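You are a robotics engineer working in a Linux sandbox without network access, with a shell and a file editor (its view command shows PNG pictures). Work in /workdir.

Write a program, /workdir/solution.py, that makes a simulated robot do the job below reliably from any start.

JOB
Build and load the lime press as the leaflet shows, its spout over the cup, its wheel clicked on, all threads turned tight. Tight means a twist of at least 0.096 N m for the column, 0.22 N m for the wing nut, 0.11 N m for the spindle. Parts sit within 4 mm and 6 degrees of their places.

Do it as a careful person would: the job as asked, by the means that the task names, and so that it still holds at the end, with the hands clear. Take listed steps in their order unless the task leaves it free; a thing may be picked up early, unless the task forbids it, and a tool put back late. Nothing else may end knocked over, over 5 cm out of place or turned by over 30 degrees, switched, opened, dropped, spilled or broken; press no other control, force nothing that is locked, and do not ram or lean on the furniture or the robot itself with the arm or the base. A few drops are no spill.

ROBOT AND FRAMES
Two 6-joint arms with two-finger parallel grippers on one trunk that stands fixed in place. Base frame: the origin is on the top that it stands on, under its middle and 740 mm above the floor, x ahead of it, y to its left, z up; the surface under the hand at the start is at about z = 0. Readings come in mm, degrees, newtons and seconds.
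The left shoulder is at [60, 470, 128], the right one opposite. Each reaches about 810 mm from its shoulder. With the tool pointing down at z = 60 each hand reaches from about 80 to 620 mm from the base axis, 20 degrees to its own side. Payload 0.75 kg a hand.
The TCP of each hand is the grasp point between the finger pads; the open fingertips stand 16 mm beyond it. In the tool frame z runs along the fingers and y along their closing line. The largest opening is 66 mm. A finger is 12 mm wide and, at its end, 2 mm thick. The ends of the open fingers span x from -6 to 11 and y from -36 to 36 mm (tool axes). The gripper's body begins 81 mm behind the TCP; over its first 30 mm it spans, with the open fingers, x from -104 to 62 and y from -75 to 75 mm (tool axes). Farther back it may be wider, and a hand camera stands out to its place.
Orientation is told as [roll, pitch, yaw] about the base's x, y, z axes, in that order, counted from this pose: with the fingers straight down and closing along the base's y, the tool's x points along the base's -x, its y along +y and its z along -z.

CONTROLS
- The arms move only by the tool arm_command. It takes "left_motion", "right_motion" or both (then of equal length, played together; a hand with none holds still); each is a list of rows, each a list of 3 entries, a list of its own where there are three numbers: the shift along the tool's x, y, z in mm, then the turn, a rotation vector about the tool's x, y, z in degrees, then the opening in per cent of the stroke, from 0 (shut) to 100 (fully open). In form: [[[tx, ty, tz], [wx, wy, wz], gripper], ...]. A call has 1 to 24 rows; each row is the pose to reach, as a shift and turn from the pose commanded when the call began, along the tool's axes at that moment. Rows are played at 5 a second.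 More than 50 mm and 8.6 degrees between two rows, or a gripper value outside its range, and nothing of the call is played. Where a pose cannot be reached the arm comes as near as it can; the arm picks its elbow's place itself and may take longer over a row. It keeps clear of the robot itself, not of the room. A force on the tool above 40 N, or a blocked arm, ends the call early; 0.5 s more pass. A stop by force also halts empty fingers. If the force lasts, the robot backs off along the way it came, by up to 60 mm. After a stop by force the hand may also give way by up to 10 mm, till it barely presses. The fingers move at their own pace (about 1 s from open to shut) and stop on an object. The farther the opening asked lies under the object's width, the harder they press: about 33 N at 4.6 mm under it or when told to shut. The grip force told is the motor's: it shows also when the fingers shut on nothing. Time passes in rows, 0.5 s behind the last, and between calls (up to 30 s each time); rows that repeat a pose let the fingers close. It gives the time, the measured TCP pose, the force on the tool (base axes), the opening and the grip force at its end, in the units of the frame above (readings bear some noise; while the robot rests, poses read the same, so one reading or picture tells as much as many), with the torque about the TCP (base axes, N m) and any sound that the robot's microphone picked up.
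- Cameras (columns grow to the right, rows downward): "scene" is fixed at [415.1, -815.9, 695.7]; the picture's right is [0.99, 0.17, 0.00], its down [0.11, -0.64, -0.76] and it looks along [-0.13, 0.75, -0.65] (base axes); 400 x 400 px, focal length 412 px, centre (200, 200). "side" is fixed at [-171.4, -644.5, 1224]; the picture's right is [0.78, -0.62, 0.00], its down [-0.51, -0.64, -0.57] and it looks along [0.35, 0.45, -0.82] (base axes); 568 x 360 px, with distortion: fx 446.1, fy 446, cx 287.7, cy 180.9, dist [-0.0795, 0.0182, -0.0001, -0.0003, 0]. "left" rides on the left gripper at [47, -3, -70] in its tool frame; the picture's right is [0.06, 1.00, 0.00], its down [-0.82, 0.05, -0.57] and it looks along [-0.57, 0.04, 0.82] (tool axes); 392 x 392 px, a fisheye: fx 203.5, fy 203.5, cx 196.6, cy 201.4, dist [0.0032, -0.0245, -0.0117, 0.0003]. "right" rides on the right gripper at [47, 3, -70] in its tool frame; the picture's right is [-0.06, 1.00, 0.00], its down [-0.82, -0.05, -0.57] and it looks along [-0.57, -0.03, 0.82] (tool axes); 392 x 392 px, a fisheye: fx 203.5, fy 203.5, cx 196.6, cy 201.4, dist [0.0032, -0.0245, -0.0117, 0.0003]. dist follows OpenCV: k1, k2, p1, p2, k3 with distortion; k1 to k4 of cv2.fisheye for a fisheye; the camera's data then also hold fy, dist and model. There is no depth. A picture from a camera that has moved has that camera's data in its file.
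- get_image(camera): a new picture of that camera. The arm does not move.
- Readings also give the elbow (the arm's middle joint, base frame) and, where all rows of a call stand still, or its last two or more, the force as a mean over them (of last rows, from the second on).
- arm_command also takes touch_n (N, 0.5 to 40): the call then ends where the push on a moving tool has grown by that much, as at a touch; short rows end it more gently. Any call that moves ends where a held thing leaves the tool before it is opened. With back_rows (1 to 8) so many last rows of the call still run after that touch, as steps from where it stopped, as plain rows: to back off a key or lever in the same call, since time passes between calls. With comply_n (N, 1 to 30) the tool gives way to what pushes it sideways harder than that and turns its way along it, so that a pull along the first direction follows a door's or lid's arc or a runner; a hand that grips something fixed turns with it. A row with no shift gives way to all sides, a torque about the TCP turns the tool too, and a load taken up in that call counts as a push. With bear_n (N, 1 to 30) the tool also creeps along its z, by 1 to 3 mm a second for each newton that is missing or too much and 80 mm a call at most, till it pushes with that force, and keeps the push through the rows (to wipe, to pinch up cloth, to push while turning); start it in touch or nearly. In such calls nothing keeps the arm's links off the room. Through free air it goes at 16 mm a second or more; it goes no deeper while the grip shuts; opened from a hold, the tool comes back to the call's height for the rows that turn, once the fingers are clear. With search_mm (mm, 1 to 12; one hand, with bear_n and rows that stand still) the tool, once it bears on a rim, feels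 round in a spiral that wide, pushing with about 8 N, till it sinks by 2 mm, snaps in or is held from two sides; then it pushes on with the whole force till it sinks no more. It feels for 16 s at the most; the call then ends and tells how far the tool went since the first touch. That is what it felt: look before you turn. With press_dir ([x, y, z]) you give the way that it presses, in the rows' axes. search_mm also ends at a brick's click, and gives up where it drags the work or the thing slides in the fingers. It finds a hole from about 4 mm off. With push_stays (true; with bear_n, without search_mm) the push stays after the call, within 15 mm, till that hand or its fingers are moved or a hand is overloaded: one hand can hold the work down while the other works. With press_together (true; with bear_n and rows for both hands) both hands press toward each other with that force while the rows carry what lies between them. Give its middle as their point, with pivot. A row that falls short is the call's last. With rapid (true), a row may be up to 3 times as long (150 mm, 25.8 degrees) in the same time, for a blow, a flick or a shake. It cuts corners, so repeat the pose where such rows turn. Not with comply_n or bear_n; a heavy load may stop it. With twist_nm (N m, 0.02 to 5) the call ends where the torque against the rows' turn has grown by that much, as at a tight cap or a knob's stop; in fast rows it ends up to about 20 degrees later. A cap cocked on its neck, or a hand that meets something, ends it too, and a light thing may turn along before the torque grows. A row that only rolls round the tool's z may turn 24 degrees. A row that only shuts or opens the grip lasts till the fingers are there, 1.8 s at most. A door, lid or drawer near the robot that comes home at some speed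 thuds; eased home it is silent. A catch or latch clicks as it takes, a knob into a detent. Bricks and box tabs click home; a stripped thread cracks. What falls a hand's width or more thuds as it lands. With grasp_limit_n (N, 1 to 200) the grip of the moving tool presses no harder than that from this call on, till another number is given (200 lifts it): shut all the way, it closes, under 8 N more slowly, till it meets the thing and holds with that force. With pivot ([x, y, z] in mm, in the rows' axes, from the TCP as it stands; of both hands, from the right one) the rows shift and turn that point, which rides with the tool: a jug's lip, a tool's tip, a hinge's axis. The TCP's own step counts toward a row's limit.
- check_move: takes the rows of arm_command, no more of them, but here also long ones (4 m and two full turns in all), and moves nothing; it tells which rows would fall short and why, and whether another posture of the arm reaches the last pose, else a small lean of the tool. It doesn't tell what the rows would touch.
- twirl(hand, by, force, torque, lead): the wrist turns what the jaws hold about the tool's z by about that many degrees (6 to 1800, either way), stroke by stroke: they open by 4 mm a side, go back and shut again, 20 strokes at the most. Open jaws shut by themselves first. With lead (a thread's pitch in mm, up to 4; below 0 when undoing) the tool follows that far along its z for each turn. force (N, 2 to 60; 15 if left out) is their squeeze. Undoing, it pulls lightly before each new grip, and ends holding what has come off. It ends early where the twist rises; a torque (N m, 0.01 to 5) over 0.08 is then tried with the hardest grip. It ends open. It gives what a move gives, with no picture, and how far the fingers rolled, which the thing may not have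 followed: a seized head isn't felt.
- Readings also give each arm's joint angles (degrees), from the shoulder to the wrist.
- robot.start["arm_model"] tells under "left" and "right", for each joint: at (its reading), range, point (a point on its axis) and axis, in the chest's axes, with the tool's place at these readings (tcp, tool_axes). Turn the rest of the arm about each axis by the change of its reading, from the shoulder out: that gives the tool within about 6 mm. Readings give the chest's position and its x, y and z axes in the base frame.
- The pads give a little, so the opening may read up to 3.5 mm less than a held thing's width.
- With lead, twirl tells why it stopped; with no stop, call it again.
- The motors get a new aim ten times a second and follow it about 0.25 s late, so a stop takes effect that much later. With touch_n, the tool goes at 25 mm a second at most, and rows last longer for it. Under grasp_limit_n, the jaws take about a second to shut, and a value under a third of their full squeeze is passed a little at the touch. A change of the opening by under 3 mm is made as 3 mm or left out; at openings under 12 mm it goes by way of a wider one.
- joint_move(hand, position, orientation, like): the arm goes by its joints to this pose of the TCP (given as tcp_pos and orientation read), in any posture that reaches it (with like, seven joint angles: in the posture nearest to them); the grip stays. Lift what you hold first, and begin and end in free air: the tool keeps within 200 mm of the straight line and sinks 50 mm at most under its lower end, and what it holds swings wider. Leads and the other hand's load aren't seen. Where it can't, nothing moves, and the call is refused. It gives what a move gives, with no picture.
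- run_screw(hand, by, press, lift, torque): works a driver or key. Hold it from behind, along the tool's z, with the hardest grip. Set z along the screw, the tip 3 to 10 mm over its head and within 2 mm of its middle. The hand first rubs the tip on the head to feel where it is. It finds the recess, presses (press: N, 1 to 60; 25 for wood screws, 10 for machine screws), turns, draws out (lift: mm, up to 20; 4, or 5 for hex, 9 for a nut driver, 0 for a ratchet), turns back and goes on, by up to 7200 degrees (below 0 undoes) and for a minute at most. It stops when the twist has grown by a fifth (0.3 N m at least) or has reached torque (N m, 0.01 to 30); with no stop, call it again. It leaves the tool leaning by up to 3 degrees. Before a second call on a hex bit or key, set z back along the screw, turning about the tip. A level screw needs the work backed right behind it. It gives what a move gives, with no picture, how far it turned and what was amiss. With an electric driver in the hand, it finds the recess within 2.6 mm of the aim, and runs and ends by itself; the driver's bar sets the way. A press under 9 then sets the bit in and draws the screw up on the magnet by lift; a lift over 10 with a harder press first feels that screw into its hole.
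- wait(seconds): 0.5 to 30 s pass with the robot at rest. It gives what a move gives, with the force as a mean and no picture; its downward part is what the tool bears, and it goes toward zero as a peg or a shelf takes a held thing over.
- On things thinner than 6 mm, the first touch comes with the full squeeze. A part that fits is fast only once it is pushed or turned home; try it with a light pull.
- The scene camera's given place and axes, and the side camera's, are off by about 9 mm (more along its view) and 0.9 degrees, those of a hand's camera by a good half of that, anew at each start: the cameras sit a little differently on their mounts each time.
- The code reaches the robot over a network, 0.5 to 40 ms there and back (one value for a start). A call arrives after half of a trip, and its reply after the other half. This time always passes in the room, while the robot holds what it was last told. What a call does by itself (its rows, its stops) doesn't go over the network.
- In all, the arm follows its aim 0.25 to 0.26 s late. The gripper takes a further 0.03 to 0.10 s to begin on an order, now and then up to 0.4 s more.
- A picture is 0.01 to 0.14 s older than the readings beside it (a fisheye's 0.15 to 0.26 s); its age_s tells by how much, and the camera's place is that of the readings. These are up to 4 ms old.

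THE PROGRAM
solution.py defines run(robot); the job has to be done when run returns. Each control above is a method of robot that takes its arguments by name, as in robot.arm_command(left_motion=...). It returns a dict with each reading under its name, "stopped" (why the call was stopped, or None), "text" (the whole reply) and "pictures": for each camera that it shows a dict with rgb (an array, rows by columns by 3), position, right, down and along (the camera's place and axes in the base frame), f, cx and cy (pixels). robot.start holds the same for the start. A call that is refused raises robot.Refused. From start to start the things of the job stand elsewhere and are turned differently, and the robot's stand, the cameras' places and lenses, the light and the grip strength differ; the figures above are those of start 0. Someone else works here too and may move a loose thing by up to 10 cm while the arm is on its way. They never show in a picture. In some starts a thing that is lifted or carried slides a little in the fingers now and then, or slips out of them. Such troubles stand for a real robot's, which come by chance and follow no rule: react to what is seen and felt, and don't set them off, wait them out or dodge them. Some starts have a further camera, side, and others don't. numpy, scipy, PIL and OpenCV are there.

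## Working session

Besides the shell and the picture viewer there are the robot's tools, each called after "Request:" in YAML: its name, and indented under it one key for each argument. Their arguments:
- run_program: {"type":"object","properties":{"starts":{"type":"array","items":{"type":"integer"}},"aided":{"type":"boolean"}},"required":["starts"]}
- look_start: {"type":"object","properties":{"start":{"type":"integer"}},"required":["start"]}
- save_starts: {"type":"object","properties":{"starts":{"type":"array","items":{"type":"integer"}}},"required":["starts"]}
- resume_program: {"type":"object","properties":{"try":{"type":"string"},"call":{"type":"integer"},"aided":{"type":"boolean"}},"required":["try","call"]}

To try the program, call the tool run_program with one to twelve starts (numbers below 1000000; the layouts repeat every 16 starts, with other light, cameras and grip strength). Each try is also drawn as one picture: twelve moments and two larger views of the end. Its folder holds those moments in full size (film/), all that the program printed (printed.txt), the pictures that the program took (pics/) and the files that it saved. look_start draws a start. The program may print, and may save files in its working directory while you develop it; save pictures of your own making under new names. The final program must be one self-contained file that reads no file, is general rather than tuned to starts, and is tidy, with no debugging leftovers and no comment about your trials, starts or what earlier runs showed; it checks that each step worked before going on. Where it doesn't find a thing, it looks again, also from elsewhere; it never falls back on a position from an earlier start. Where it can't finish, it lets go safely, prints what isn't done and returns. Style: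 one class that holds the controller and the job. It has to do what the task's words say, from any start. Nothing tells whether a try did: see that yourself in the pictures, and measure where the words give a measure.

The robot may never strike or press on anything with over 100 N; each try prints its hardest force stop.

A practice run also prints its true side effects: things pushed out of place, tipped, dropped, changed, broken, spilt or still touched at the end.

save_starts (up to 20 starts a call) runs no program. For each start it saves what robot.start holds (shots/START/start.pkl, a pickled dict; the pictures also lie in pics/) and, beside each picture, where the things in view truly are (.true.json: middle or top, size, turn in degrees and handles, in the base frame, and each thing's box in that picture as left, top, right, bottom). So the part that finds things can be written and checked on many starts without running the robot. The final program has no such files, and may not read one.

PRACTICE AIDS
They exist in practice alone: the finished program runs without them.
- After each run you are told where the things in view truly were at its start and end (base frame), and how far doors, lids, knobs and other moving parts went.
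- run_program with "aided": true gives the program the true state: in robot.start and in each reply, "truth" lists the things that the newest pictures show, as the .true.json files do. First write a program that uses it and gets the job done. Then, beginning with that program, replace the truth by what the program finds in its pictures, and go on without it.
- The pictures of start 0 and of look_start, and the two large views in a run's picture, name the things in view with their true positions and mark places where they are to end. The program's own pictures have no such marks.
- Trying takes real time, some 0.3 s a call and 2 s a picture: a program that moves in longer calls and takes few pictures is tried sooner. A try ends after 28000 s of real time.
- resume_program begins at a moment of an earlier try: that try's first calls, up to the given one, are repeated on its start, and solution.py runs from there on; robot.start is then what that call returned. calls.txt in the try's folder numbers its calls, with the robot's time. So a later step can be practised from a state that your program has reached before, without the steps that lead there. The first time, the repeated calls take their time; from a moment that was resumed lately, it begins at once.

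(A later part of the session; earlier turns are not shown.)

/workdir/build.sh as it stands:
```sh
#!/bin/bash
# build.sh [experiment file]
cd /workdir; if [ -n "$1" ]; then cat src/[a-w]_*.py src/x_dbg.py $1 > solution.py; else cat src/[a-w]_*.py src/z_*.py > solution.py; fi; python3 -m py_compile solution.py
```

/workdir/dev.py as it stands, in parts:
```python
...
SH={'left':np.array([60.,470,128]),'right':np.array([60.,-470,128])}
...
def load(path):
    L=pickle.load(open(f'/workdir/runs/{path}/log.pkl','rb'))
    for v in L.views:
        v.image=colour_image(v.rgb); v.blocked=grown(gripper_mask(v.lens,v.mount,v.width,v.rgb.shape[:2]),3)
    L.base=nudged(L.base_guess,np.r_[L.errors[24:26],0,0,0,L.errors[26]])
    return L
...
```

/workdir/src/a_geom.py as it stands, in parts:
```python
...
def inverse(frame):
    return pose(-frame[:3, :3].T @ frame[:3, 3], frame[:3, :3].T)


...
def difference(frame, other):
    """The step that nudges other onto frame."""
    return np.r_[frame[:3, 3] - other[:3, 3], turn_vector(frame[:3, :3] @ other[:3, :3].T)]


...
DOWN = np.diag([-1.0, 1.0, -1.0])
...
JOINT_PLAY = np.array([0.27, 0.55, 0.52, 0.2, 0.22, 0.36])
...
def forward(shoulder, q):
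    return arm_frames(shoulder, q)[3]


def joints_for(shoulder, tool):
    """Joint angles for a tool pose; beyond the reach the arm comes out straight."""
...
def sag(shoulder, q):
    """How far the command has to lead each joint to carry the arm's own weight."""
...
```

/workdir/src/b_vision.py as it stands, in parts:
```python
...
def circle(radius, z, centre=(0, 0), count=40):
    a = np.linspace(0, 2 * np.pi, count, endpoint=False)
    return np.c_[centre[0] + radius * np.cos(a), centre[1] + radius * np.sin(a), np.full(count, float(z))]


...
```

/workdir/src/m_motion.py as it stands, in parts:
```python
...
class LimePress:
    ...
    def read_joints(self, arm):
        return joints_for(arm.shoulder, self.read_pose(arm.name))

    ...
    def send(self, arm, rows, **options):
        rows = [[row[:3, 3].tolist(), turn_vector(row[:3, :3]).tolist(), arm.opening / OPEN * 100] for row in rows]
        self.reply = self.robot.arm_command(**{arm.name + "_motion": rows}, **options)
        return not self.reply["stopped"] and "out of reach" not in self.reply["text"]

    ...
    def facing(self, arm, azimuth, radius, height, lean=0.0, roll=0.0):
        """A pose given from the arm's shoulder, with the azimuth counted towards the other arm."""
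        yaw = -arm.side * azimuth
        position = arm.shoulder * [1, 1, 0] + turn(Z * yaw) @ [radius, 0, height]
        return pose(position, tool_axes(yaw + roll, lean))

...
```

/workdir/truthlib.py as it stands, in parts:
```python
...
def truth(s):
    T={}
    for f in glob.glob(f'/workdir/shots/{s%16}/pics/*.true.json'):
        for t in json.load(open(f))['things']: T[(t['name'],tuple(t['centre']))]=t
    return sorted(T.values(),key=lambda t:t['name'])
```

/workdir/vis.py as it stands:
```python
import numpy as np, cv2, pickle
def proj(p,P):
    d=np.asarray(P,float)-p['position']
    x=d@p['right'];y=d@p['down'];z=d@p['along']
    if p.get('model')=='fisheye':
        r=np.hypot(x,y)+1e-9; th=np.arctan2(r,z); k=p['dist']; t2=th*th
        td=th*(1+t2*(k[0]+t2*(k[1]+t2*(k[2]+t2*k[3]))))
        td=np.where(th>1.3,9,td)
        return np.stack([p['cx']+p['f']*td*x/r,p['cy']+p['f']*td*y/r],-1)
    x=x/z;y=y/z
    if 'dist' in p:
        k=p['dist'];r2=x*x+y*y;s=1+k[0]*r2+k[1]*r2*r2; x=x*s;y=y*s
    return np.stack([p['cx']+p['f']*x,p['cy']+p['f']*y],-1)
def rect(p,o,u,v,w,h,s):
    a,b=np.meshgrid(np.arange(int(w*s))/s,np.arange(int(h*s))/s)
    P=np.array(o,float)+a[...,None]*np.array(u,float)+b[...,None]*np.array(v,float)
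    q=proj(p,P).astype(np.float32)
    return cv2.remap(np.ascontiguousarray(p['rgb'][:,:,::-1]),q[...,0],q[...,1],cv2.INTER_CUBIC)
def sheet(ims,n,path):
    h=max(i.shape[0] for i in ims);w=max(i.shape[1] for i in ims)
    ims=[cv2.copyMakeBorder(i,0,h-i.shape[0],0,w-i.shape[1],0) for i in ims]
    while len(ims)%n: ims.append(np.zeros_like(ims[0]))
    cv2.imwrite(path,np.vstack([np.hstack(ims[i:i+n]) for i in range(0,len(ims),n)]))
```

View /workdir/start0/pics/000_scene.png

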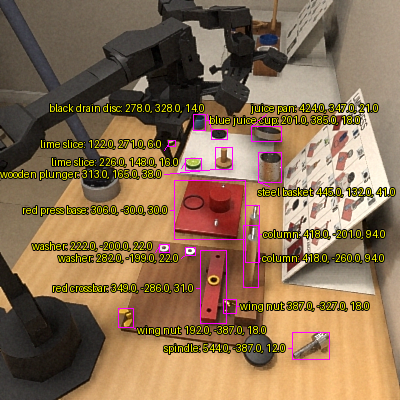

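```bash
cd /workdir; cat truthlib.py; cat runs/010_start0/printed.txt | head -60; ls v | tail -40; ls runs
```

```text
import json,glob
def truth(s):
    T={}
    for f in glob.glob(f'/workdir/shots/{s%16}/pics/*.true.json'):
        for t in json.load(open(f))['things']: T[(t['name'],tuple(t['centre']))]=t
    return sorted(T.values(),key=lambda t:t['name'])
t 45.9 [  0.23  -0.06   0.16   1.3   -0.54   2.74   5.52   2.95 -12.44  -0.42   0.35  -0.17  -0.55  -0.31  -0.06   2.98  -2.32   2.53  -5.57   0.6    2.45  -0.21  -0.25   0.43  -1.96  15.42  -1.38]
t 75.6 [  0.34  -0.05   0.25   1.25  -0.61   2.85   5.61   3.02 -12.43  -0.37   0.28  -0.14  -0.63  -0.19  -0.17   2.96  -2.25   2.48  -5.49   0.43   2.59  -0.31  -0.29   0.39  -1.5   15.43  -1.37]
first [-0.53  1.5   1.7   0.28 -0.04  0.4 ] [ 0.12 -0.4   0.37  0.11 -0.23 -0.29]
poke [ 0.85 -1.29  1.62 -0.05 -0.18 -0.06] [-0.07  0.1  -0.49 -0.18  0.33  0.02]
poke [ 0.08  0.37  0.38  0.06  0.21 -0.08] [-0.04  0.06 -0.17  0.21  0.17  0.01]
poke [-0.75 -0.13 -3.12 -0.19 -0.21 -0.1 ] [ 0.09 -0.02  0.64 -0.28 -0.57  0.24]
poke [ 0.86 -0.16  3.43  0.25  0.32  0.15] [-0.17  0.05 -0.75  0.41  0.65 -0.37]
poke [-0.59  0.21 -2.65 -0.32 -0.26  0.02] [ 0.17  0.07  0.38 -0.39 -0.32  0.22]
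poke [1.04 0.18 1.84 0.38 0.14 0.11] [-0.1  -0.02 -0.32  0.32  0.09 -0.25]
step [-1.03 -0.72 -3.42 -0.26  0.04  0.08] [-0.04  0.09  0.5  -0.1  -0.34 -0.1 ]
step [-0.45  0.66 -1.   -0.19  0.04 -0.42] [ 0.1   0.08  0.05 -0.06  0.05  0.52]
step [ 0.02  0.49  0.24  0.08 -0.14  0.06] [ 0.08 -0.12  0.16 -0.08 -0.18  0.04]
step [ 0.06 -0.    3.6   0.27 -0.04  0.37] [-0.04 -0.33 -0.11  0.11  0.19 -0.43]
step [ 1.73  0.16  3.64  0.12 -0.5   0.4 ] [ 0.16 -0.03 -0.65 -0.37  0.32 -0.18]
step [-1.13  0.09 -2.72  0.05  0.46 -0.38] [-0.15  0.    0.52  0.43 -0.33  0.15]
down 20.0 [ 1.4   0.23 21.4 ] [-1.0, -4.5, -0.5] [-0.01, 0.04, -0.06] [-0.27  0.55 -0.52 -0.2  -0.22 -0.36]
down 18.0 [-1.26 -0.51 17.65] [-0.6, -1.2, 1.1] [0.04, -0.02, 0.07] [-0.25  0.57  0.41 -0.09 -0.4   0.34]
down 16.0 [-1.26 -0.61 17.45] [-0.3, -2.6, 4.7] [0.05, -0.02, 0.02] [ 0.3   0.68  0.58 -0.49 -0.67  0.43]
down 14.0 [-1.27 -0.72 17.43] [0.0, -0.3, 10.4] [-0.07, 0.06, -0.01] [ 0.27  0.78  0.77 -0.39 -0.97  0.3 ]
down 12.0 [-1.27 -0.62 17.45] [-0.8, -0.9, 11.9] [-0.05, 0.08, -0.07] [ 0.25  0.95  0.87 -0.38 -1.12 -0.14]
down 10.0 [-1.26 -0.62 17.48] [-0.7, -2.2, 12.0] [-0.07, 0.12, 0.05] [ 0.24  1.2   0.81 -0.39 -1.12  0.57]
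down 8.0 [-1.26 -0.62 17.48] [-2.5, -3.6, 14.5] [-0.19, 0.15, 0.02] [ 0.23  1.3   1.03 -0.39 -1.43  0.57]
down 6.0 [-1.25 -0.72 17.51] [-2.3, -4.1, 17.2] [-0.27, 0.23, 0.03] [ 0.23  1.58  0.94 -0.4  -1.41  0.57]
side [2. 0. 0.] [-0.67  0.84 17.48] [-15.26  -0.04  13.  ] [ 0.18  1.81 -0.53 -0.3  -1.32  0.41]
side [5. 0. 0.] [ 2.72  1.04 17.49] [-16.09   0.16  12.8 ] [-0.34  1.72 -0.38 -0.31 -1.39  0.42]
side [10.  0.  0.] [ 8.23  1.01 17.41] [-15.27   0.54  11.8 ] [-0.34  1.58 -0.16 -0.32 -1.46  0.38]
side [0. 0. 0.] [ 3.53  0.62 17.53] [7.17 0.2  7.6 ] [-0.28  0.49  0.91 -0.37  0.01  0.39]
side [0. 2. 0.] [ 3.13  0.5  17.61] [ 5.02 -0.89 12.  ] [ 0.46  1.69  0.76 -0.26  0.5   0.46]
side [0. 5. 0.] [ 3.13  0.5  17.61] [ 2.8  -1.68 10.4 ] [ 0.79  1.68  0.76 -0.27  0.49  0.59]
side [ 0. 10.  0.] [ 2.66  0.86 17.63] [ 1.38 -2.79 11.2 ] [1.19 1.71 0.71 0.03 0.39 0.54]
side [0. 0. 0.] [ 2.56  1.07 17.63] [ 2.15  0.51 10.9 ] [-0.26  1.66  0.8  -0.15  0.29  0.03]
[-1.24  1.07 -2.67 -0.61  0.28  0.15]
table 20.0 19.6 [-0.7, 0.6, 1.5]
table 18.0 17.1 [0.3, -0.5, 0.6]
table 16.0 17.0 [-2.7, -1.4, 6.6]
table 14.0 17.0 [-1.0, -0.6, 11.9]
table 12.0 17.0 [-2.1, -2.9, 14.5]
table 10.0 17.0 [-2.5, -4.2, 18.0]
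a.png
all_left.png
all_right.png
all_scene.png
b.png
leaf.png
s0_left.png
s0_right.png
s0_scene.png
s0_side.png
002_start0
003_start0
004_start0
005_start0
005_start3
005_start7
006_start0
007_start0
008_start0
008_start1
008_start10
008_start11
008_start2
008_start3
008_start4
008_start5
008_start6
008_start7
008_start8
008_start9
009_start0
009_start3
010_start0
```

```bash
cd /workdir; python3 - <<'E'
from dev import *
import json
for s in range(16):
    T=truth(s)
    print(s, ' | '.join(f"{k.split()[-1][:4]}"+';'.join(f"({t['centre'][0]:.0f},{t['centre'][1]:.0f},{t['centre'][2]:.0f})" for t in v) for k,v in sorted(T.items()) if k not in ('washer',)))
E
ls shots/0 shots/0/pics; head -c 1500 shots/0/pics/*scene.true.json
```

```text
shots/0:
pics
start.pkl

shots/0/pics:
000_left.json
000_left.png
000_left.true.json
000_right.json
000_right.png
000_right.true.json
000_scene.json
000_scene.png
000_scene.true.json
000_side.json
000_side.png
000_side.true.json
{"time_s": 0.0, "things": [{"name": "red press base", "centre": [306.0, -30.0, 30.0], "size": [200.0, 155.0, 60.0], "yaw": -90.0, "tilt": 0, "foot_top_z": [0.0, 60.0], "box": [174, 180, 245, 239]}, {"name": "blue juice cup", "centre": [201.0, 385.0, 18.0], "size": [44.0, 44.0, 36.0], "yaw": -132.0, "tilt": 0, "foot_top_z": [0.0, 36.0], "box": [193, 114, 205, 130]}, {"name": "juice pan", "centre": [424.0, 347.0, 21.0], "size": [84.0, 102.0, 27.0], "yaw": -123.0, "tilt": 16, "foot_top_z": [-5.0, 47.0], "box": [251, 126, 281, 141]}, {"name": "black drain disc", "centre": [278.0, 328.0, 14.0], "size": [51.0, 51.0, 8.0], "yaw": -166.0, "tilt": 0, "foot_top_z": [10.0, 18.0], "box": [211, 129, 227, 139]}, {"name": "steel basket", "centre": [445.0, 132.0, 41.0], "size": [59.0, 59.0, 62.0], "yaw": 180.0, "tilt": 0, "foot_top_z":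 [10.0, 72.0], "box": [258, 152, 281, 182]}, {"name": "lime slice", "centre": [122.0, 271.0, 6.0], "size": [46.0, 46.0, 12.0], "yaw": -13.0, "tilt": 0, "foot_top_z": [0.0, 12.0], "box": [168, 140, 175, 146]}, {"name": "lime slice", "centre": [226.0, 148.0, 16.0], "size": [46.0, 46.0, 12.0], "yaw": 130.0, "tilt": 0, "foot_top_z": [10.0, 22.0], "box": [185, 158, 201, 170]}, {"name": "wooden plunger", "centre": [313.0, 165.0, 38.0], "size": [51.0, 51.0, 56.0], "yaw": -90.0, "tilt": 0, "foot_top_z": [10.0, 66.0], "box": [215, 147, 232, 169]}, {"name": "red crossbar", "centre": [349.0, -286.0, 31.0], "size": [176.0, 30.0, 18.0], "yaw": -89.0, "tilt": 0, "foot_top_z"Traceback (most recent call last):
  File "<stdin>", line 5, in <module>
AttributeError: 'list' object has no attribute 'items'
```

```bash
cd /workdir; python3 - <<'E'
from dev import *
for s in range(16):
    T=truth(s)
    print(s, ' '.join(f"{t['name'].split()[-1][:3]}({t['centre'][0]:.0f},{t['centre'][1]:.0f},{t['centre'][2]:.0f}"+(f",T{t['tilt']}y{t['yaw']:.0f}" if t['tilt'] else (f",y{t['yaw']:.0f}" if t['name'].split()[-1] in('pan','crossbar','nut') else ''))+")" for t in T if t['name'] not in ('washer',)))
E
```

```text
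0 dis(278,328,14) cup(201,385,18) col(418,-201,94) col(418,-260,94) pan(424,347,21,T16y-123) sli(122,271,6) sli(226,148,16) cro(349,-286,31,y-89) bas(306,-30,30) spi(544,-387,12,T81y-58) bas(445,132,41) nut(387,-327,18,T90y55) nut(192,-387,18,T90y-53) plu(313,165,38)
1 dis(394,328,14) cup(185,343,18) col(471,-200,94) col(471,-260,94) pan(503,354,19,T11y-152) sli(254,371,6) sli(276,148,16) cro(401,-285,31,y-90) bas(356,-30,30) spi(457,-131,12,T81y102) bas(493,156,41) nut(515,-272,9,T90y1) nut(232,-394,11,T73y102) plu(363,165,38)
2 dis(292,307,14) cup(221,305,28) col(421,-211,94) col(417,-271,94) pan(436,290,24,y146) sli(127,263,6) sli(226,148,16) cro(346,-291,31,y-94) bas(306,-30,30) spi(453,-307,15,T94y51) bas(415,165,41) nut(282,-267,20,y-94) nut(203,-371,18,T90y-89) plu(313,165,38)
3 dis(363,336,14) cup(198,298,18) col(471,-150,94) col(471,-210,94) pan(505,312,24,y-29) sli(242,483,6) sli(290,188,16) cro(401,-235,31,y-90) bas(356,20,30) spi(492,-356,19,T69y-125) bas(470,197,41) nut(336,-215,20,y-90) nut(276,-215,20,y-90) plu(377,204,38)
4 dis(346,397,14) cup(193,352,18) col(468,-99,94) col(465,-159,94) pan(499,379,24,T1y-110) sli(276,323,16) sli(276,248,16) cro(394,-181,31,y-93) bas(355,70,30) spi(543,-168,12,T81y80) bas(487,239,41) nut(424,-58,9,T85y23) nut(200,-265,8,T90y-157) plu(363,265,38)
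5 dis(357,340,14) cup(219,339,18) col(471,-150,94) col(471,-210,94) pan(483,345,24,y178) sli(270,463,6) sli(277,195,16) cro(401,-235,31,y-90) bas(355,20,30) spi(402,-416,12,T81y124) bas(481,173,41) nut(440,-308,18,T91y-87) nut(276,-215,20,y-90) plu(365,207,38)
6 dis(346,380,14) cup(212,359,18) col(471,-150,94) col(471,-210,94) pan(502,357,23,T15y-25) sli(235,466,6) sli(281,188,16) cro(401,-235,31,y-90) bas(356,20,30) spi(484,-98,12,T81y56) bas(482,196,41) nut(448,-353,18,T90y77) nut(276,-215,20,y-90) plu(367,207,38)
7 dis(346,247,14) cup(233,335,18) col(463,-271,94) col(468,-331,94) pan(512,223,22,T15y-135) sli(193,197,6) sli(276,98,16) cro(400,-361,31,y-86) bas(356,-80,30) spi(519,-378,19,T69y-21) bas(477,98,41) nut(333,-345,20,y-86) nut(272,-453,18,T90y3) plu(363,115,38)
8 dis(336,366,14) cup(266,416,18) col(485,-170,94) col(481,-229,94) pan(521,360,18,T14y106) sli(160,298,6) sli(269,194,16) cro(409,-250,31,y-94) bas(356,20,30) spi(411,-376,19,T69y-30) bas(478,226,41) nut(346,-225,20,y-94) nut(286,-221,20,y-94) plu(356,212,38)
9 dis(333,342,14) cup(204,346,28) col(418,-220,94) col(418,-280,94) pan(459,328,21,T12y-133) sli(135,268,6) sli(223,151,16) cro(348,-305,31,y-90) bas(306,-30,30) spi(423,-313,22,T81y98) bas(424,204,41) nut(283,-285,20,y-90) nut(168,-410,10,y86) plu(311,166,38)
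10 dis(319,298,13,T21y-1) cup(195,195,18) col(471,-250,94) col(471,-310,94) pan(506,227,24,T16y-72) sli(164,314,6) sli(276,98,16) cro(401,-335,31,y-90) bas(356,-80,30) spi(420,-462,19,T69y-31) bas(474,89,41) nut(336,-315,20,y-90) nut(214,-450,8,T90y88) plu(363,115,38)
11 dis(354,370,14) cup(262,419,18) col(474,-166,94) col(475,-226,94) pan(496,355,24,y-46) sli(193,381,6) sli(276,198,16) cro(406,-253,31,y-89) bas(356,20,30) spi(517,-293,15,T93y-104) bas(470,215,41) nut(393,-368,18,T90y-5) nut(230,-301,8,T96y-20) plu(363,215,38)
12 dis(292,334,14) cup(178,389,18) col(421,-200,94) col(421,-260,94) pan(436,301,24,y24) sli(115,243,6) sli(226,148,16) cro(351,-285,31,y-90) bas(306,-30,30) spi(460,-383,16,T93y72) bas(428,186,41) nut(325,-418,8,T95y-62) nut(173,-399,8,T96y-157) plu(313,165,38)
13 dis(355,367,14) cup(172,323,18) col(471,-150,94) col(471,-210,94) pan(469,292,24,y-86) sli(249,366,16) sli(272,189,16) cro(401,-235,31,y-90) bas(356,20,30) spi(421,-89,12,T82y89) bas(452,204,41) nut(336,-215,20,y-90) nut(198,-313,8,T90y52) plu(359,208,38)
14 dis(368,299,13,T21y130) cup(267,311,23,T21y94) col(465,-251,94) col(469,-311,94) pan(496,308,18,T12y164) sli(276,173,16) sli(276,98,16) cro(401,-340,31,y-86) bas(356,-80,30) spi(475,-357,22,T80y7) bas(463,201,41) nut(335,-325,20,y-86) nut(275,-329,20,y-86) plu(363,115,38)
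15 dis(346,347,14) cup(254,393,28) col(473,-161,94) col(471,-221,94) pan(514,350,22,T14y-26) sli(168,306,6) sli(276,198,16) cro(400,-244,31,y-91) bas(356,20,30) spi(471,-265,22,T81y-29) bas(452,230,41) nut(456,-370,9,T85y154) nut(276,-221,20,y-91) plu(363,215,38)
```

View /workdir/v/leaf.png

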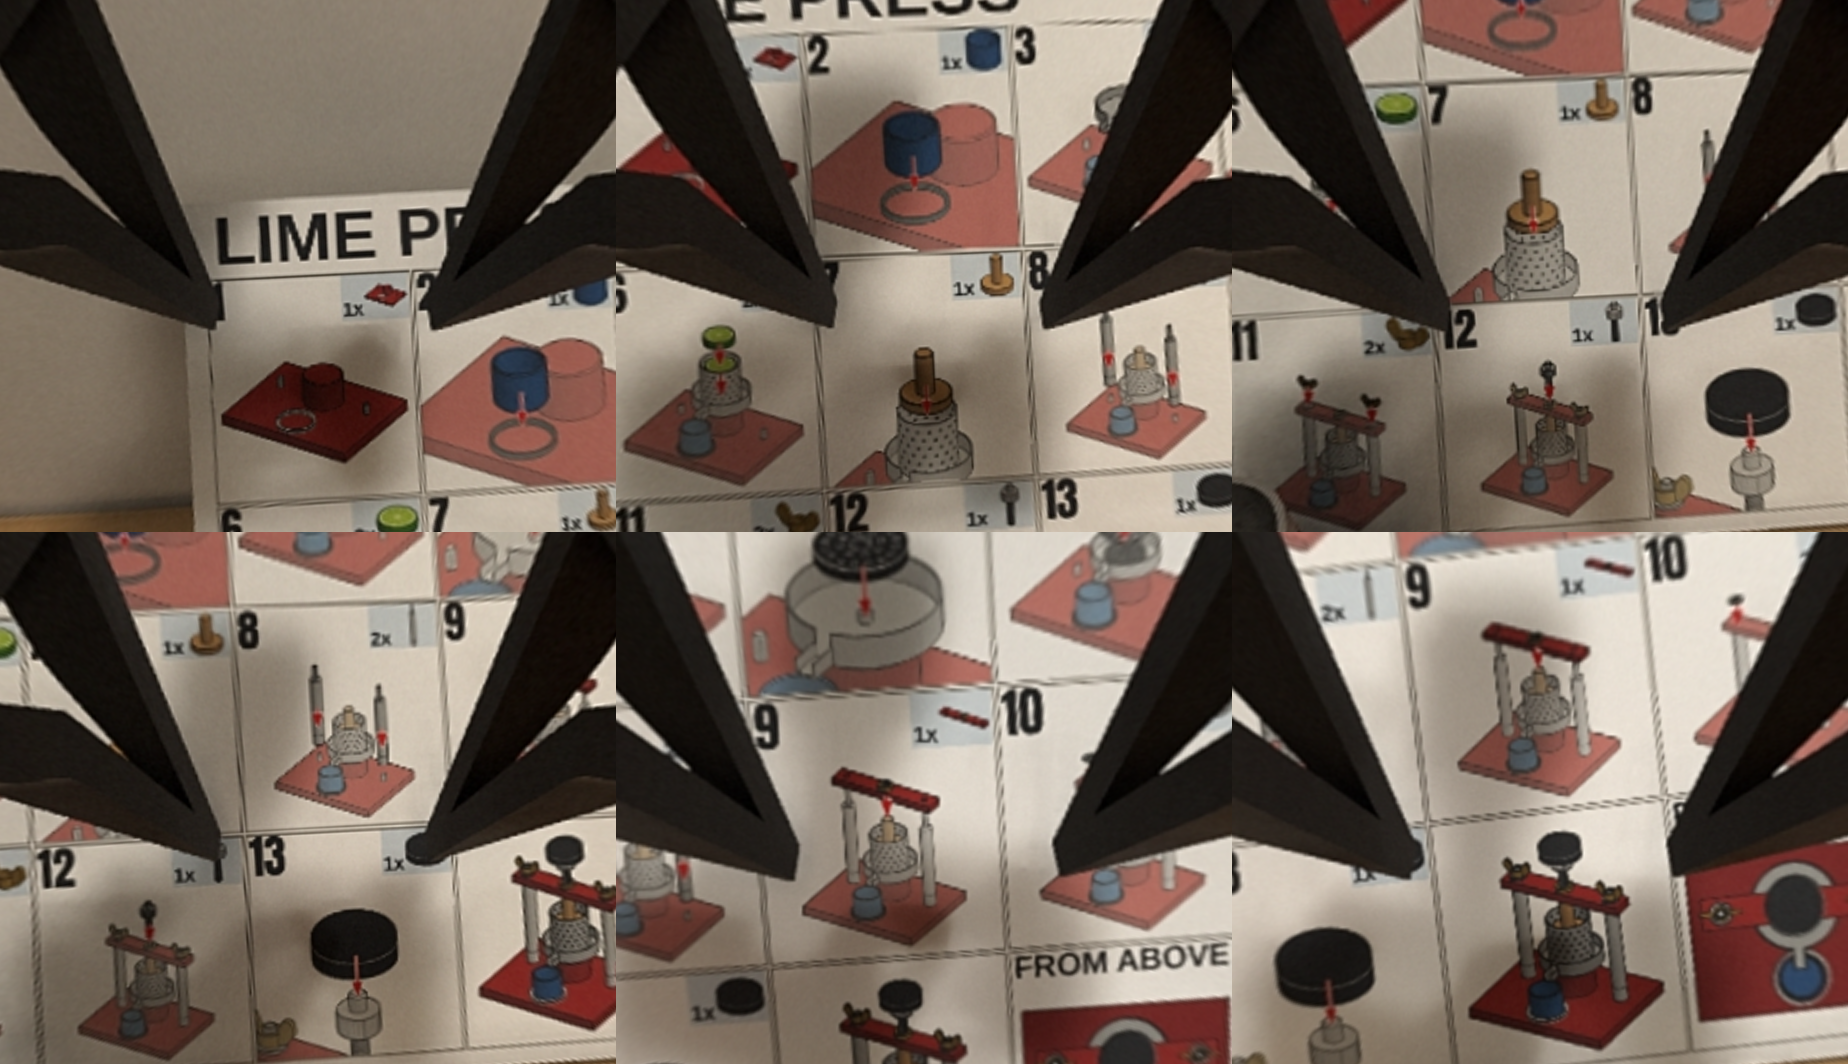

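```bash
cd /workdir; cat > ex.py <<'E'
def experiment(c):
    arm=c.arms['right']; R=c.robot; rng=np.random.default_rng(1); out=[]
    def rpy(F):
        from scipy.spatial.transform import Rotation as Ro
        return Ro.from_matrix(F[:3,:3]@DOWN.T).as_euler('xyz',degrees=True).tolist()
    for k,(rad,h,lean) in enumerate(((520,240,12),(330,200,0))):
        G=c.facing(arm,50 if k==0 else 30,rad,h,lean)
        c.reply=R.joint_move(hand='right',position=G[:3,3].tolist(),orientation=rpy(G)); C=[G]; q0=joints_for(arm.shoulder,G)
        def go(qs,tag):
            F=[forward(arm.shoulder,q) for q in qs]
            ok=c.send(arm,[inverse(C[0])@f for f in F]); C[0]=F[-1]
            out.append(Data(k=k,tag=tag,qs=np.array(qs),q=c.read_joints(arm),raw=c.reply['right_joint angles'],t=c.reply['time'],ok=ok,F=c.reply['right_ft_force'],M=c.reply['right_moment']))
        go([q0],'s'); q=q0.copy()
        for n,s in ((10,1),(18,-1),(14,1)):
            for i in range(n): q=q+s*0.15; go([q],'stair')
        for i in range(25):
            t=q0+rng.normal(size=6)*rng.choice([.5,1,2.]); n=rng.choice([1,2,5]); go([q+(t-q)*(j+1)/n for j in range(n)],'rand'); q=t
            if i%8==7: go([q]*10,'hold')
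        for i in range(6):
            t=q0+rng.normal(size=6); A=JOINT_PLAY
            go([t+A*a for a in (2,2,-1.7,-1.7,1.45,1.45,-1.25,-1.25,1.1,1.1,-.95,-.95,.8,.8,-.6,0)] if i%2 else [t+A*a for a in (2.5,-2.3,2.1,-1.9,1.7,-1.5,1.3,-1.1,.9,-.7,0)],'dither%d'%(i%2)); q=t
    pickle.dump(out,open('id.pkl','wb')); print(c.reply['time'])
E
./build.sh ex.py
```

```text
(no output)
```

Request:
run_program:
  starts: [0,3]
  aided: true

```text
start 0: the program ran to its end; ended at 63 s after 68 calls; force stops 0; side effects: none; picture: runs/011_start0/film.png
truly, at the start (base frame, mm): red press base middle [306.0, -30.0, 30.0], turned -90.0 degrees; blue juice cup middle [201.0, 385.0, 18.0], turned -132.0 degrees; juice pan middle [424.0, 347.0, 21.0], turned -123.0 degrees; black drain disc middle [278.0, 328.0, 14.0], turned -166.0 degrees; steel basket middle [445.0, 132.0, 41.0], turned 180.0 degrees; lime slice middle [122.0, 271.0, 6.0], turned -13.0 degrees; lime slice middle [226.0, 148.0, 16.0], turned 130.0 degrees; wooden plunger middle [313.0, 165.0, 38.0], turned -90.0 degrees; red crossbar middle [349.0, -286.0, 31.0], turned -89.0 degrees; washer middle [282.0, -199.0, 22.0], turned -89.0 degrees; washer middle [222.0, -200.0, 22.0], turned -89.0 degrees; column middle [418.0, -201.0, 94.0], turned -89.0 degrees; wing nut middle [387.0, -327.0, 18.0], turned 55.0 degrees; column middle [418.0, -260.0, 94.0], turned -89.0 degrees; wing nut middle [192.0, -387.0, 18.0], turned -53.0 degrees; spindle middle [544.0, -387.0, 12.0], turned -58.0 degrees
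truly, at the end (base frame, mm): red press base middle [306.0, -30.0, 30.0], turned -90.0 degrees; blue juice cup middle [201.0, 385.0, 18.0], turned -132.0 degrees; juice pan middle [424.0, 347.0, 21.0], turned -123.0 degrees; black drain disc middle [278.0, 328.0, 14.0], turned -166.0 degrees; steel basket middle [445.0, 132.0, 41.0], turned 180.0 degrees; lime slice middle [122.0, 271.0, 6.0], turned -13.0 degrees; lime slice middle [226.0, 148.0, 16.0], turned 130.0 degrees; wooden plunger middle [313.0, 165.0, 38.0], turned -90.0 degrees; red crossbar middle [349.0, -286.0, 31.0], turned -89.0 degrees; washer middle [282.0, -199.0, 22.0], turned -89.0 degrees; washer middle [222.0, -200.0, 22.0], turned -89.0 degrees; column middle [418.0, -201.0, 94.0], turned -89.0 degrees; wing nut middle [387.0, -327.0, 18.0], turned 55.0 degrees; column middle [418.0, -260.0, 94.0], turned -89.0 degrees; wing nut middle [192.0, -387.0, 18.0], turned -53.0 degrees; spindle middle [544.0, -387.0, 12.0], turned -58.0 degrees
Traceback (most recent call last):
  File "solution.py", line 958, in run
    try: experiment(c)
         ~~~~~~~~~~^^^
  File "solution.py", line 977, in experiment
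    t=q0+rng.normal(size=6)*rng.choice([.5,1,2.]); n=rng.choice([1,2,5]); go([q+(t-q)*(j+1)/n for j in range(n)],'rand'); q=t
                                                                          ~~^^^^^^^^^^^^^^^^^^^^^^^^^^^^^^^^^^^^^^^^^^^^
  File "solution.py", line 971, in go
    ok=c.send(arm,[inverse(C[0])@f for f in F]); C[0]=F[-1]
  File "solution.py", line 690, in send
    self.reply = self.robot.arm_command(**{arm.name + "_motion": rows}, **options)
                 ~~~~~~~~~~~~~~~~~~~~~~^^^^^^^^^^^^^^^^^^^^^^^^^^^^^^^^^^^^^^^^^^^
  File "solution.py", line 944, in g
    s.n+=1; r=f(**a); s.note(r); s.last=r; return r
              ~^^^^^
Refused: row 1 steps farther than a row can; nothing moved

start 3: the program ran to its end; ended at 63 s after 68 calls; force stops 0; side effects: none; picture: runs/011_start3/film.png
truly, at the start (base frame, mm): red press base middle [356.0, 20.0, 30.0], turned -90.0 degrees; blue juice cup middle [198.0, 298.0, 18.0], turned 52.0 degrees; juice pan middle [505.0, 312.0, 24.0], turned -29.0 degrees; black drain disc middle [363.0, 336.0, 14.0], turned -91.0 degrees; steel basket middle [470.0, 197.0, 41.0], turned -91.0 degrees; lime slice middle [242.0, 483.0, 6.0], turned 4.0 degrees; lime slice middle [290.0, 188.0, 16.0], turned 129.0 degrees; wooden plunger middle [377.0, 204.0, 38.0], turned -91.0 degrees; red crossbar middle [401.0, -235.0, 31.0], turned -90.0 degrees; washer middle [336.0, -147.0, 22.0], turned -90.0 degrees; washer middle [276.0, -147.0, 22.0], turned -90.0 degrees; column middle [471.0, -150.0, 94.0], turned -90.0 degrees; wing nut middle [336.0, -215.0, 20.0], turned -90.0 degrees; column middle [471.0, -210.0, 94.0], turned -90.0 degrees; wing nut middle [276.0, -215.0, 20.0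], turned -90.0 degrees; spindle middle [492.0, -356.0, 19.0], turned -125.0 degrees
truly, at the end (base frame, mm): red press base middle [356.0, 20.0, 30.0], turned -90.0 degrees; blue juice cup middle [198.0, 298.0, 18.0], turned 52.0 degrees; juice pan middle [505.0, 312.0, 24.0], turned -29.0 degrees; black drain disc middle [363.0, 336.0, 14.0], turned -91.0 degrees; steel basket middle [470.0, 197.0, 41.0], turned -91.0 degrees; lime slice middle [242.0, 483.0, 6.0], turned 4.0 degrees; lime slice middle [290.0, 188.0, 16.0], turned 129.0 degrees; wooden plunger middle [377.0, 204.0, 38.0], turned -91.0 degrees; red crossbar middle [401.0, -235.0, 31.0], turned -90.0 degrees; washer middle [336.0, -147.0, 22.0], turned -90.0 degrees; washer middle [276.0, -147.0, 22.0], turned -90.0 degrees; column middle [471.0, -150.0, 94.0], turned -90.0 degrees; wing nut middle [336.0, -215.0, 20.0], turned -90.0 degrees; column middle [471.0, -210.0, 94.0], turned -90.0 degrees; wing nut middle [276.0, -215.0, 20.0], turned -90.0 degrees; spindle middle [492.0, -356.0, 19.0], turned -125.0 degrees
Traceback (most recent call last):
  File "solution.py", line 958, in run
    try: experiment(c)
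         ~~~~~~~~~~^^^
  File "solution.py", line 977, in experiment
    t=q0+rng.normal(size=6)*rng.choice([.5,1,2.]); n=rng.choice([1,2,5]); go([q+(t-q)*(j+1)/n for j in range(n)],'rand'); q=t
                                                                          ~~^^^^^^^^^^^^^^^^^^^^^^^^^^^^^^^^^^^^^^^^^^^^
  File "solution.py", line 971, in go
    ok=c.send(arm,[inverse(C[0])@f for f in F]); C[0]=F[-1]
  File "solution.py", line 690, in send
    self.reply = self.robot.arm_command(**{arm.name + "_motion": rows}, **options)
                 ~~~~~~~~~~~~~~~~~~~~~~^^^^^^^^^^^^^^^^^^^^^^^^^^^^^^^^^^^^^^^^^^^
  File "solution.py", line 944, in g
    s.n+=1; r=f(**a); s.note(r); s.last=r; return r
              ~^^^^^
Refused: row 1 steps farther than a row can; nothing moved
```

```bash
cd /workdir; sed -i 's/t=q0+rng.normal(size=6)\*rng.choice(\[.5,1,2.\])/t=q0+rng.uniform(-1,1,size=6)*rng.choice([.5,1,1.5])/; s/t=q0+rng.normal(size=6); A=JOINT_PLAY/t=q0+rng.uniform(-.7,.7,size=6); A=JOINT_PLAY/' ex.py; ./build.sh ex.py
```

```text
(no output)
```

Request:
run_program:
  starts: [0]
  aided: true

```text
start 0: the program ran to its end; ended at 175 s after 156 calls; force stops 0; side effects: none; picture: runs/012_start0/film.png
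truly, at the start (base frame, mm): red press base middle [306.0, -30.0, 30.0], turned -90.0 degrees; blue juice cup middle [201.0, 385.0, 18.0], turned -132.0 degrees; juice pan middle [424.0, 347.0, 21.0], turned -123.0 degrees; black drain disc middle [278.0, 328.0, 14.0], turned -166.0 degrees; steel basket middle [445.0, 132.0, 41.0], turned 180.0 degrees; lime slice middle [122.0, 271.0, 6.0], turned -13.0 degrees; lime slice middle [226.0, 148.0, 16.0], turned 130.0 degrees; wooden plunger middle [313.0, 165.0, 38.0], turned -90.0 degrees; red crossbar middle [349.0, -286.0, 31.0], turned -89.0 degrees; washer middle [282.0, -199.0, 22.0], turned -89.0 degrees; washer middle [222.0, -200.0, 22.0], turned -89.0 degrees; column middle [418.0, -201.0, 94.0], turned -89.0 degrees; wing nut middle [387.0, -327.0, 18.0], turned 55.0 degrees; column middle [418.0, -260.0, 94.0], turned -89.0 degrees; wing nut middle [192.0, -387.0, 18.0], turned -53.0 degrees; spindle middle [544.0, -387.0, 12.0], turned -58.0 degrees
truly, at the end (base frame, mm): red press base middle [306.0, -30.0, 30.0], turned -90.0 degrees; blue juice cup middle [201.0, 385.0, 18.0], turned -132.0 degrees; juice pan middle [424.0, 347.0, 21.0], turned -123.0 degrees; black drain disc middle [278.0, 328.0, 14.0], turned -166.0 degrees; steel basket middle [445.0, 132.0, 41.0], turned 180.0 degrees; lime slice middle [122.0, 271.0, 6.0], turned -13.0 degrees; lime slice middle [226.0, 148.0, 16.0], turned 130.0 degrees; wooden plunger middle [313.0, 165.0, 38.0], turned -90.0 degrees; red crossbar middle [349.0, -286.0, 31.0], turned -89.0 degrees; washer middle [282.0, -199.0, 22.0], turned -89.0 degrees; washer middle [222.0, -200.0, 22.0], turned -89.0 degrees; column middle [418.0, -201.0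, 94.0], turned -89.0 degrees; wing nut middle [387.0, -327.0, 18.0], turned 55.0 degrees; column middle [418.0, -260.0, 94.0], turned -89.0 degrees; wing nut middle [192.0, -387.0, 18.0], turned -53.0 degrees; spindle middle [544.0, -387.0, 12.0], turned -58.0 degrees
175.4
```

```bash
cd /workdir; cat > t10.py <<'E'
from dev import *
import matplotlib; matplotlib.use('Agg'); import matplotlib.pyplot as plt
O=pickle.load(open(sys.argv[1],'rb'))
fig,ax=plt.subplots(6,2,figsize=(13,10))
for k in (0,1):
    o=[x for x in O if x.k==k]; e=np.array([x.qs[-1]-x.q-sag(SH['right'],x.q) for x in o]); st=np.array([np.zeros(6)]+[b.qs[-1]-a.qs[-1] for a,b in zip(o,o[1:])])
    dq=np.array([np.zeros(6)]+[b.q-a.q for a,b in zip(o,o[1:])])
    for j in range(6):
        ax[j,k].plot(e[:,j],'-',c='.7'); ax[j,k].scatter(range(len(e)),e[:,j],c=np.where(np.abs(dq[:,j])<.04,'k',np.where(dq[:,j]>0,'r','b')),s=12); ax[j,k].grid(); ax[j,k].axhline(JOINT_PLAY[j]);ax[j,k].axhline(-JOINT_PLAY[j])
plt.tight_layout(); plt.savefig('v/a.png',dpi=80)
E
python3 t10.py runs/012_start0/id.pkl
```

```text
Traceback (most recent call last):
  File "/workdir/t10.py", line 2, in <module>
    import matplotlib; matplotlib.use('Agg'); import matplotlib.pyplot as plt
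    ^^^^^^^^^^^^^^^^^
ModuleNotFoundError: No module named 'matplotlib'
```

```bash
cd /workdir; cat > t10.py <<'E'
from dev import *
O=pickle.load(open(sys.argv[1],'rb'))
img=np.full((6*140,1300,3),255,np.uint8)
for k in (0,1):
    o=[x for x in O if x.k==k]; e=np.array([x.qs[-1]-x.q-sag(SH['right'],x.q) for x in o])
    dq=np.array([np.zeros(6)]+[b.q-a.q for a,b in zip(o,o[1:])])
    for j in range(6):
        P=lambda i,v:(int(10+k*650+i*8),int(j*140+70-v*65))
        for v,col in ((0,(200,200,200)),(JOINT_PLAY[j],(0,200,0)),(-JOINT_PLAY[j],(0,200,0))): cv2.line(img,P(0,v),P(77,v),col)
        for i in range(len(e)):
            if i: cv2.line(img,P(i-1,e[i-1,j]),P(i,e[i,j]),(180,180,180))
            cv2.circle(img,P(i,e[i,j]),3,(0,0,0) if abs(dq[i,j])<.04 else (0,0,255) if dq[i,j]>0 else (255,0,0),-1)
    print(o[0].q,[x.tag for x in o[-8:]])
cv2.imwrite('v/a.png',img)
E
python3 t10.py runs/012_start0/id.pkl
```

```text
[49.74 26.46 52.68 -0.01 90.66  0.63] ['hold', 'rand', 'dither0', 'dither1', 'dither0', 'dither1', 'dither0', 'dither1']
[ 30.23  -4.2  101.75  -0.1   83.85  -0.16] ['hold', 'rand', 'dither0', 'dither1', 'dither0', 'dither1', 'dither0', 'dither1']
```

View /workdir/v/a.png

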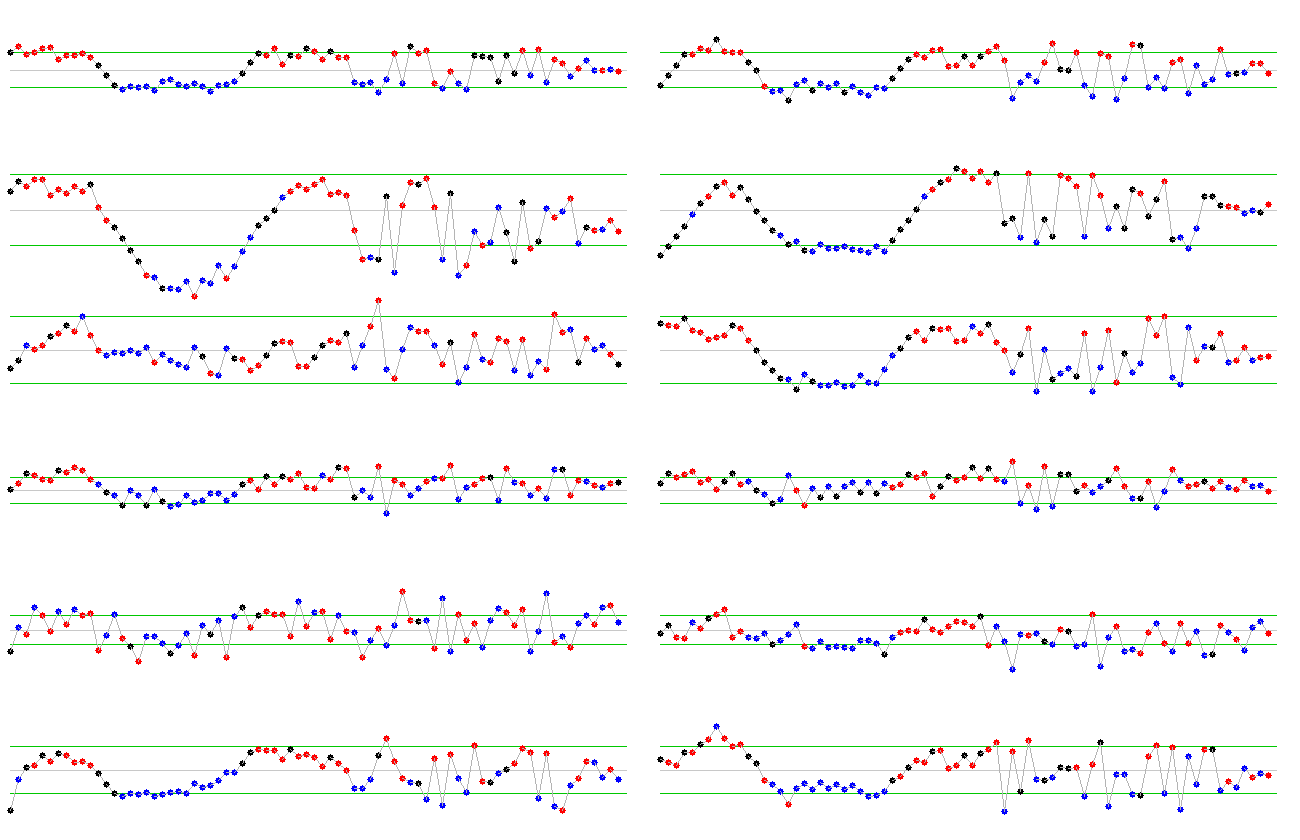

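```bash
cd /workdir; python3 - <<'E'
from dev import *
O=pickle.load(open('runs/012_start0/id.pkl','rb'))
o=[x for x in O if x.k==0]
for x in o[:43]:
    r=np.array(x.raw); d=difference(forward(SH['right'],x.q),forward(SH['right'],x.qs[-1]))
    print(x.qs[-1][0].round(2),x.q,r,d[:3].round(1))
E
```

```text
50.0 [49.74 26.46 52.68 -0.01 90.66  0.63] [49.8 26.7  0.  52.3 -0.1 90.8  0.6] [  0.4  -3.3 -10.2]
50.15 [49.79 26.45 52.71  0.05 90.43  0.29] [49.8 26.7  0.  52.3  0.1 90.6  0.2] [ 2.1 -3.1 -7.9]
50.3 [50.07 26.68 52.62  0.05 90.7   0.27] [50.1 26.9  0.  52.3  0.  90.8  0.2] [ 1.8 -2.5 -7.2]
50.45 [50.18 26.72 52.85  0.23 90.43  0.38] [50.2 26.9  0.  52.5  0.3 90.6  0.3] [ 2.6 -1.8 -6.4]
50.6 [50.27 26.87 52.93  0.44 90.7   0.37] [50.3 27.1  0.  52.6  0.5 90.8  0.3] [ 2.7 -2.2 -6.1]
50.75 [50.41 27.26 52.94  0.61 91.09  0.61] [50.4 27.5  0.  52.6  0.6 91.2  0.5] [ 2.7 -2.3 -7.6]
50.9 [50.75 27.32 53.04  0.6  90.93  0.65] [50.8 27.5  0.  52.9  0.6 91.   0.7] [ 2.5 -0.8 -6.3]
51.05 [50.82 27.54 53.07  0.78 91.28  0.83] [50.8 27.7  0.  52.9  0.8 91.3  0.8] [ 2.7 -1.4 -6.3]
51.2 [50.97 27.58 53.31  0.85 91.19  1.08] [51.  27.8  0.  53.   0.9 91.4  1. ] [ 3.2 -1.3 -5.7]
51.35 [51.1  27.81 53.23  1.04 91.44  1.21] [51.1 28.   0.  53.   1.1 91.5  1.2] [ 3.5 -1.  -5.2]
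51.5 [51.31 27.84 53.67  1.33 91.56  1.43] [51.3 28.   0.  53.4  1.4 91.6  1.4] [ 2.2 -1.  -5.7]
51.35 [51.27 28.05 53.75  1.25 91.97  1.41] [51.3 28.3  0.  53.3  1.3 92.1  1.3] [ -0.1  -1.8 -10.5]
51.2 [51.29 28.1  53.67  1.24 91.59  1.42] [51.3 28.3  0.  53.3  1.3 91.8  1.4] [ -1.1   0.1 -12.6]
51.05 [51.29 28.07 53.48  1.12 91.12  1.41] [51.3 28.3  0.  53.1  1.2 91.3  1.3] [ -1.4   2.2 -13.3]
50.9 [51.2  28.08 53.35  1.14 91.34  1.31] [51.2 28.4  0.  52.9  1.2 91.6  1.2] [ -2.8   2.1 -15.1]
50.75 [51.01 28.11 53.15  0.76 91.31  1.11] [51.  28.3  0.  52.8  0.8 91.5  1. ] [ -1.9   1.4 -16.6]
50.6 [50.87 28.15 53.05  0.67 91.4   0.98] [50.9 28.3  0.  52.8  0.7 91.4  0.9] [ -2.6   1.2 -18.6]
50.45 [50.7  28.21 52.81  0.69 90.87  0.8 ] [50.7 28.3  0.  52.7  0.7 90.9  0.8] [ -1.6   2.9 -19.9]
50.3 [50.62 28.09 52.89  0.3  90.72  0.71] [50.6 28.3  0.  52.5  0.3 90.9  0.7] [ -1.7   2.4 -21.5]
50.15 [50.33 28.11 52.62  0.32 90.67  0.53] [50.3 28.3  0.  52.3  0.3 90.8  0.4] [ -1.    2.3 -22.5]
50.0 [50.15 27.96 52.55  0.25 90.68  0.35] [50.1 28.2  0.  52.3  0.3 90.8  0.3] [ -1.4   1.8 -23.1]
49.85 [50.08 27.82 52.47  0.07 90.41  0.18] [50.1 28.   0.  52.2  0.  90.5  0.2] [ -1.7   2.4 -23.6]
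49.7 [49.96 27.55 52.37 -0.21 90.08  0.06] [50.  27.7  0.  52.1 -0.2 90.2  0. ] [ -1.2   2.6 -22.7]
49.55 [49.76 27.62 51.91 -0.26 90.26 -0.24] [49.7 27.8  0.  51.7 -0.2 90.3 -0.3] [ -1.1   2.7 -23.2]
49.4 [49.66 27.23 51.9  -0.43 89.66 -0.33] [49.6 27.4  0.  51.7 -0.4 89.8 -0.4] [ -0.8   3.6 -21.6]
49.25 [49.58 27.13 52.02 -0.7  89.65 -0.51] [49.6 27.4  0.  51.6 -0.7 89.8 -0.6] [ -1.6   3.1 -23.7]
49.1 [49.34 26.7  51.9  -0.84 89.29 -0.73] [49.4 27.   0.  51.5 -0.9 89.5 -0.8] [ -0.8   2.7 -21.2]
48.95 [49.17 26.75 51.32 -0.88 89.71 -1.  ] [49.2 26.9  0.  51.1 -0.9 89.8 -1. ] [ -1.2   2.5 -21. ]
48.8 [48.98 26.41 51.33 -1.12 88.94 -1.17] [49.  26.6  0.  51.1 -1.1 89.  -1.2] [  0.2   3.2 -19.7]
48.95 [49.   26.33 51.5  -1.13 88.95 -1.14] [49.  26.5  0.  51.2 -1.1 89.1 -1.2] [  1.5   2.  -17.6]
49.1 [48.99 26.27 51.81 -1.04 89.4  -1.17] [49.  26.5  0.  51.5 -1.1 89.5 -1.2] [  1.5  -0.6 -16.8]
49.25 [49.   26.23 51.89 -0.76 89.37 -1.07] [49.  26.5  0.  51.5 -0.8 89.6 -1.2] [  2.3  -0.8 -14.5]
49.4 [49.17 26.26 51.88 -0.8  89.45 -0.9 ] [49.2 26.5  0.  51.6 -0.8 89.5 -1. ] [  2.9  -0.9 -12.4]
49.55 [49.22 26.3  51.84 -0.54 89.65 -0.76] [49.2 26.5  0.  51.7 -0.5 89.7 -0.8] [  3.3  -1.2 -10.3]
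49.7 [49.62 26.24 51.96 -0.5  89.79 -0.47] [49.6 26.4  0.  51.7 -0.5 89.9 -0.5] [ 1.7 -0.3 -8.2]
49.85 [49.63 26.3  52.13 -0.31 90.27 -0.47] [49.6 26.6  0.  51.7 -0.3 90.4 -0.5] [ 1.6 -2.1 -7.7]
50.0 [49.78 26.37 52.65 -0.26 89.88 -0.21] [49.8 26.5  0.  52.4 -0.3 89.9 -0.3] [ 2.4 -1.6 -8.7]
50.15 [49.81 26.58 52.8   0.12 90.43 -0.08] [49.8 26.9  0.  52.4  0.1 90.7 -0.2] [ 1.8 -2.8 -9.5]
50.3 [50.01 26.64 52.81  0.28 90.35  0.11] [50.  26.8  0.  52.6  0.3 90.4  0. ] [ 2.  -1.8 -7.7]
50.45 [50.29 26.72 52.78  0.23 90.49  0.39] [50.3 26.9  0.  52.6  0.3 90.6  0.3] [ 1.8 -1.2 -6.1]
50.6 [50.31 27.09 52.84  0.44 91.06  0.41] [50.3 27.3  0.  52.5  0.4 91.2  0.4] [ 2.  -2.5 -7.8]
50.75 [50.56 27.22 53.02  0.4  90.85  0.65] [50.5 27.4  0.  52.8  0.4 90.9  0.6] [ 2.6 -1.5 -7.6]
50.9 [50.71 27.41 53.04  0.57 91.24  0.91] [50.7 27.6  0.  52.8  0.5 91.4  0.9] [ 2.3 -1.8 -7.3]
```

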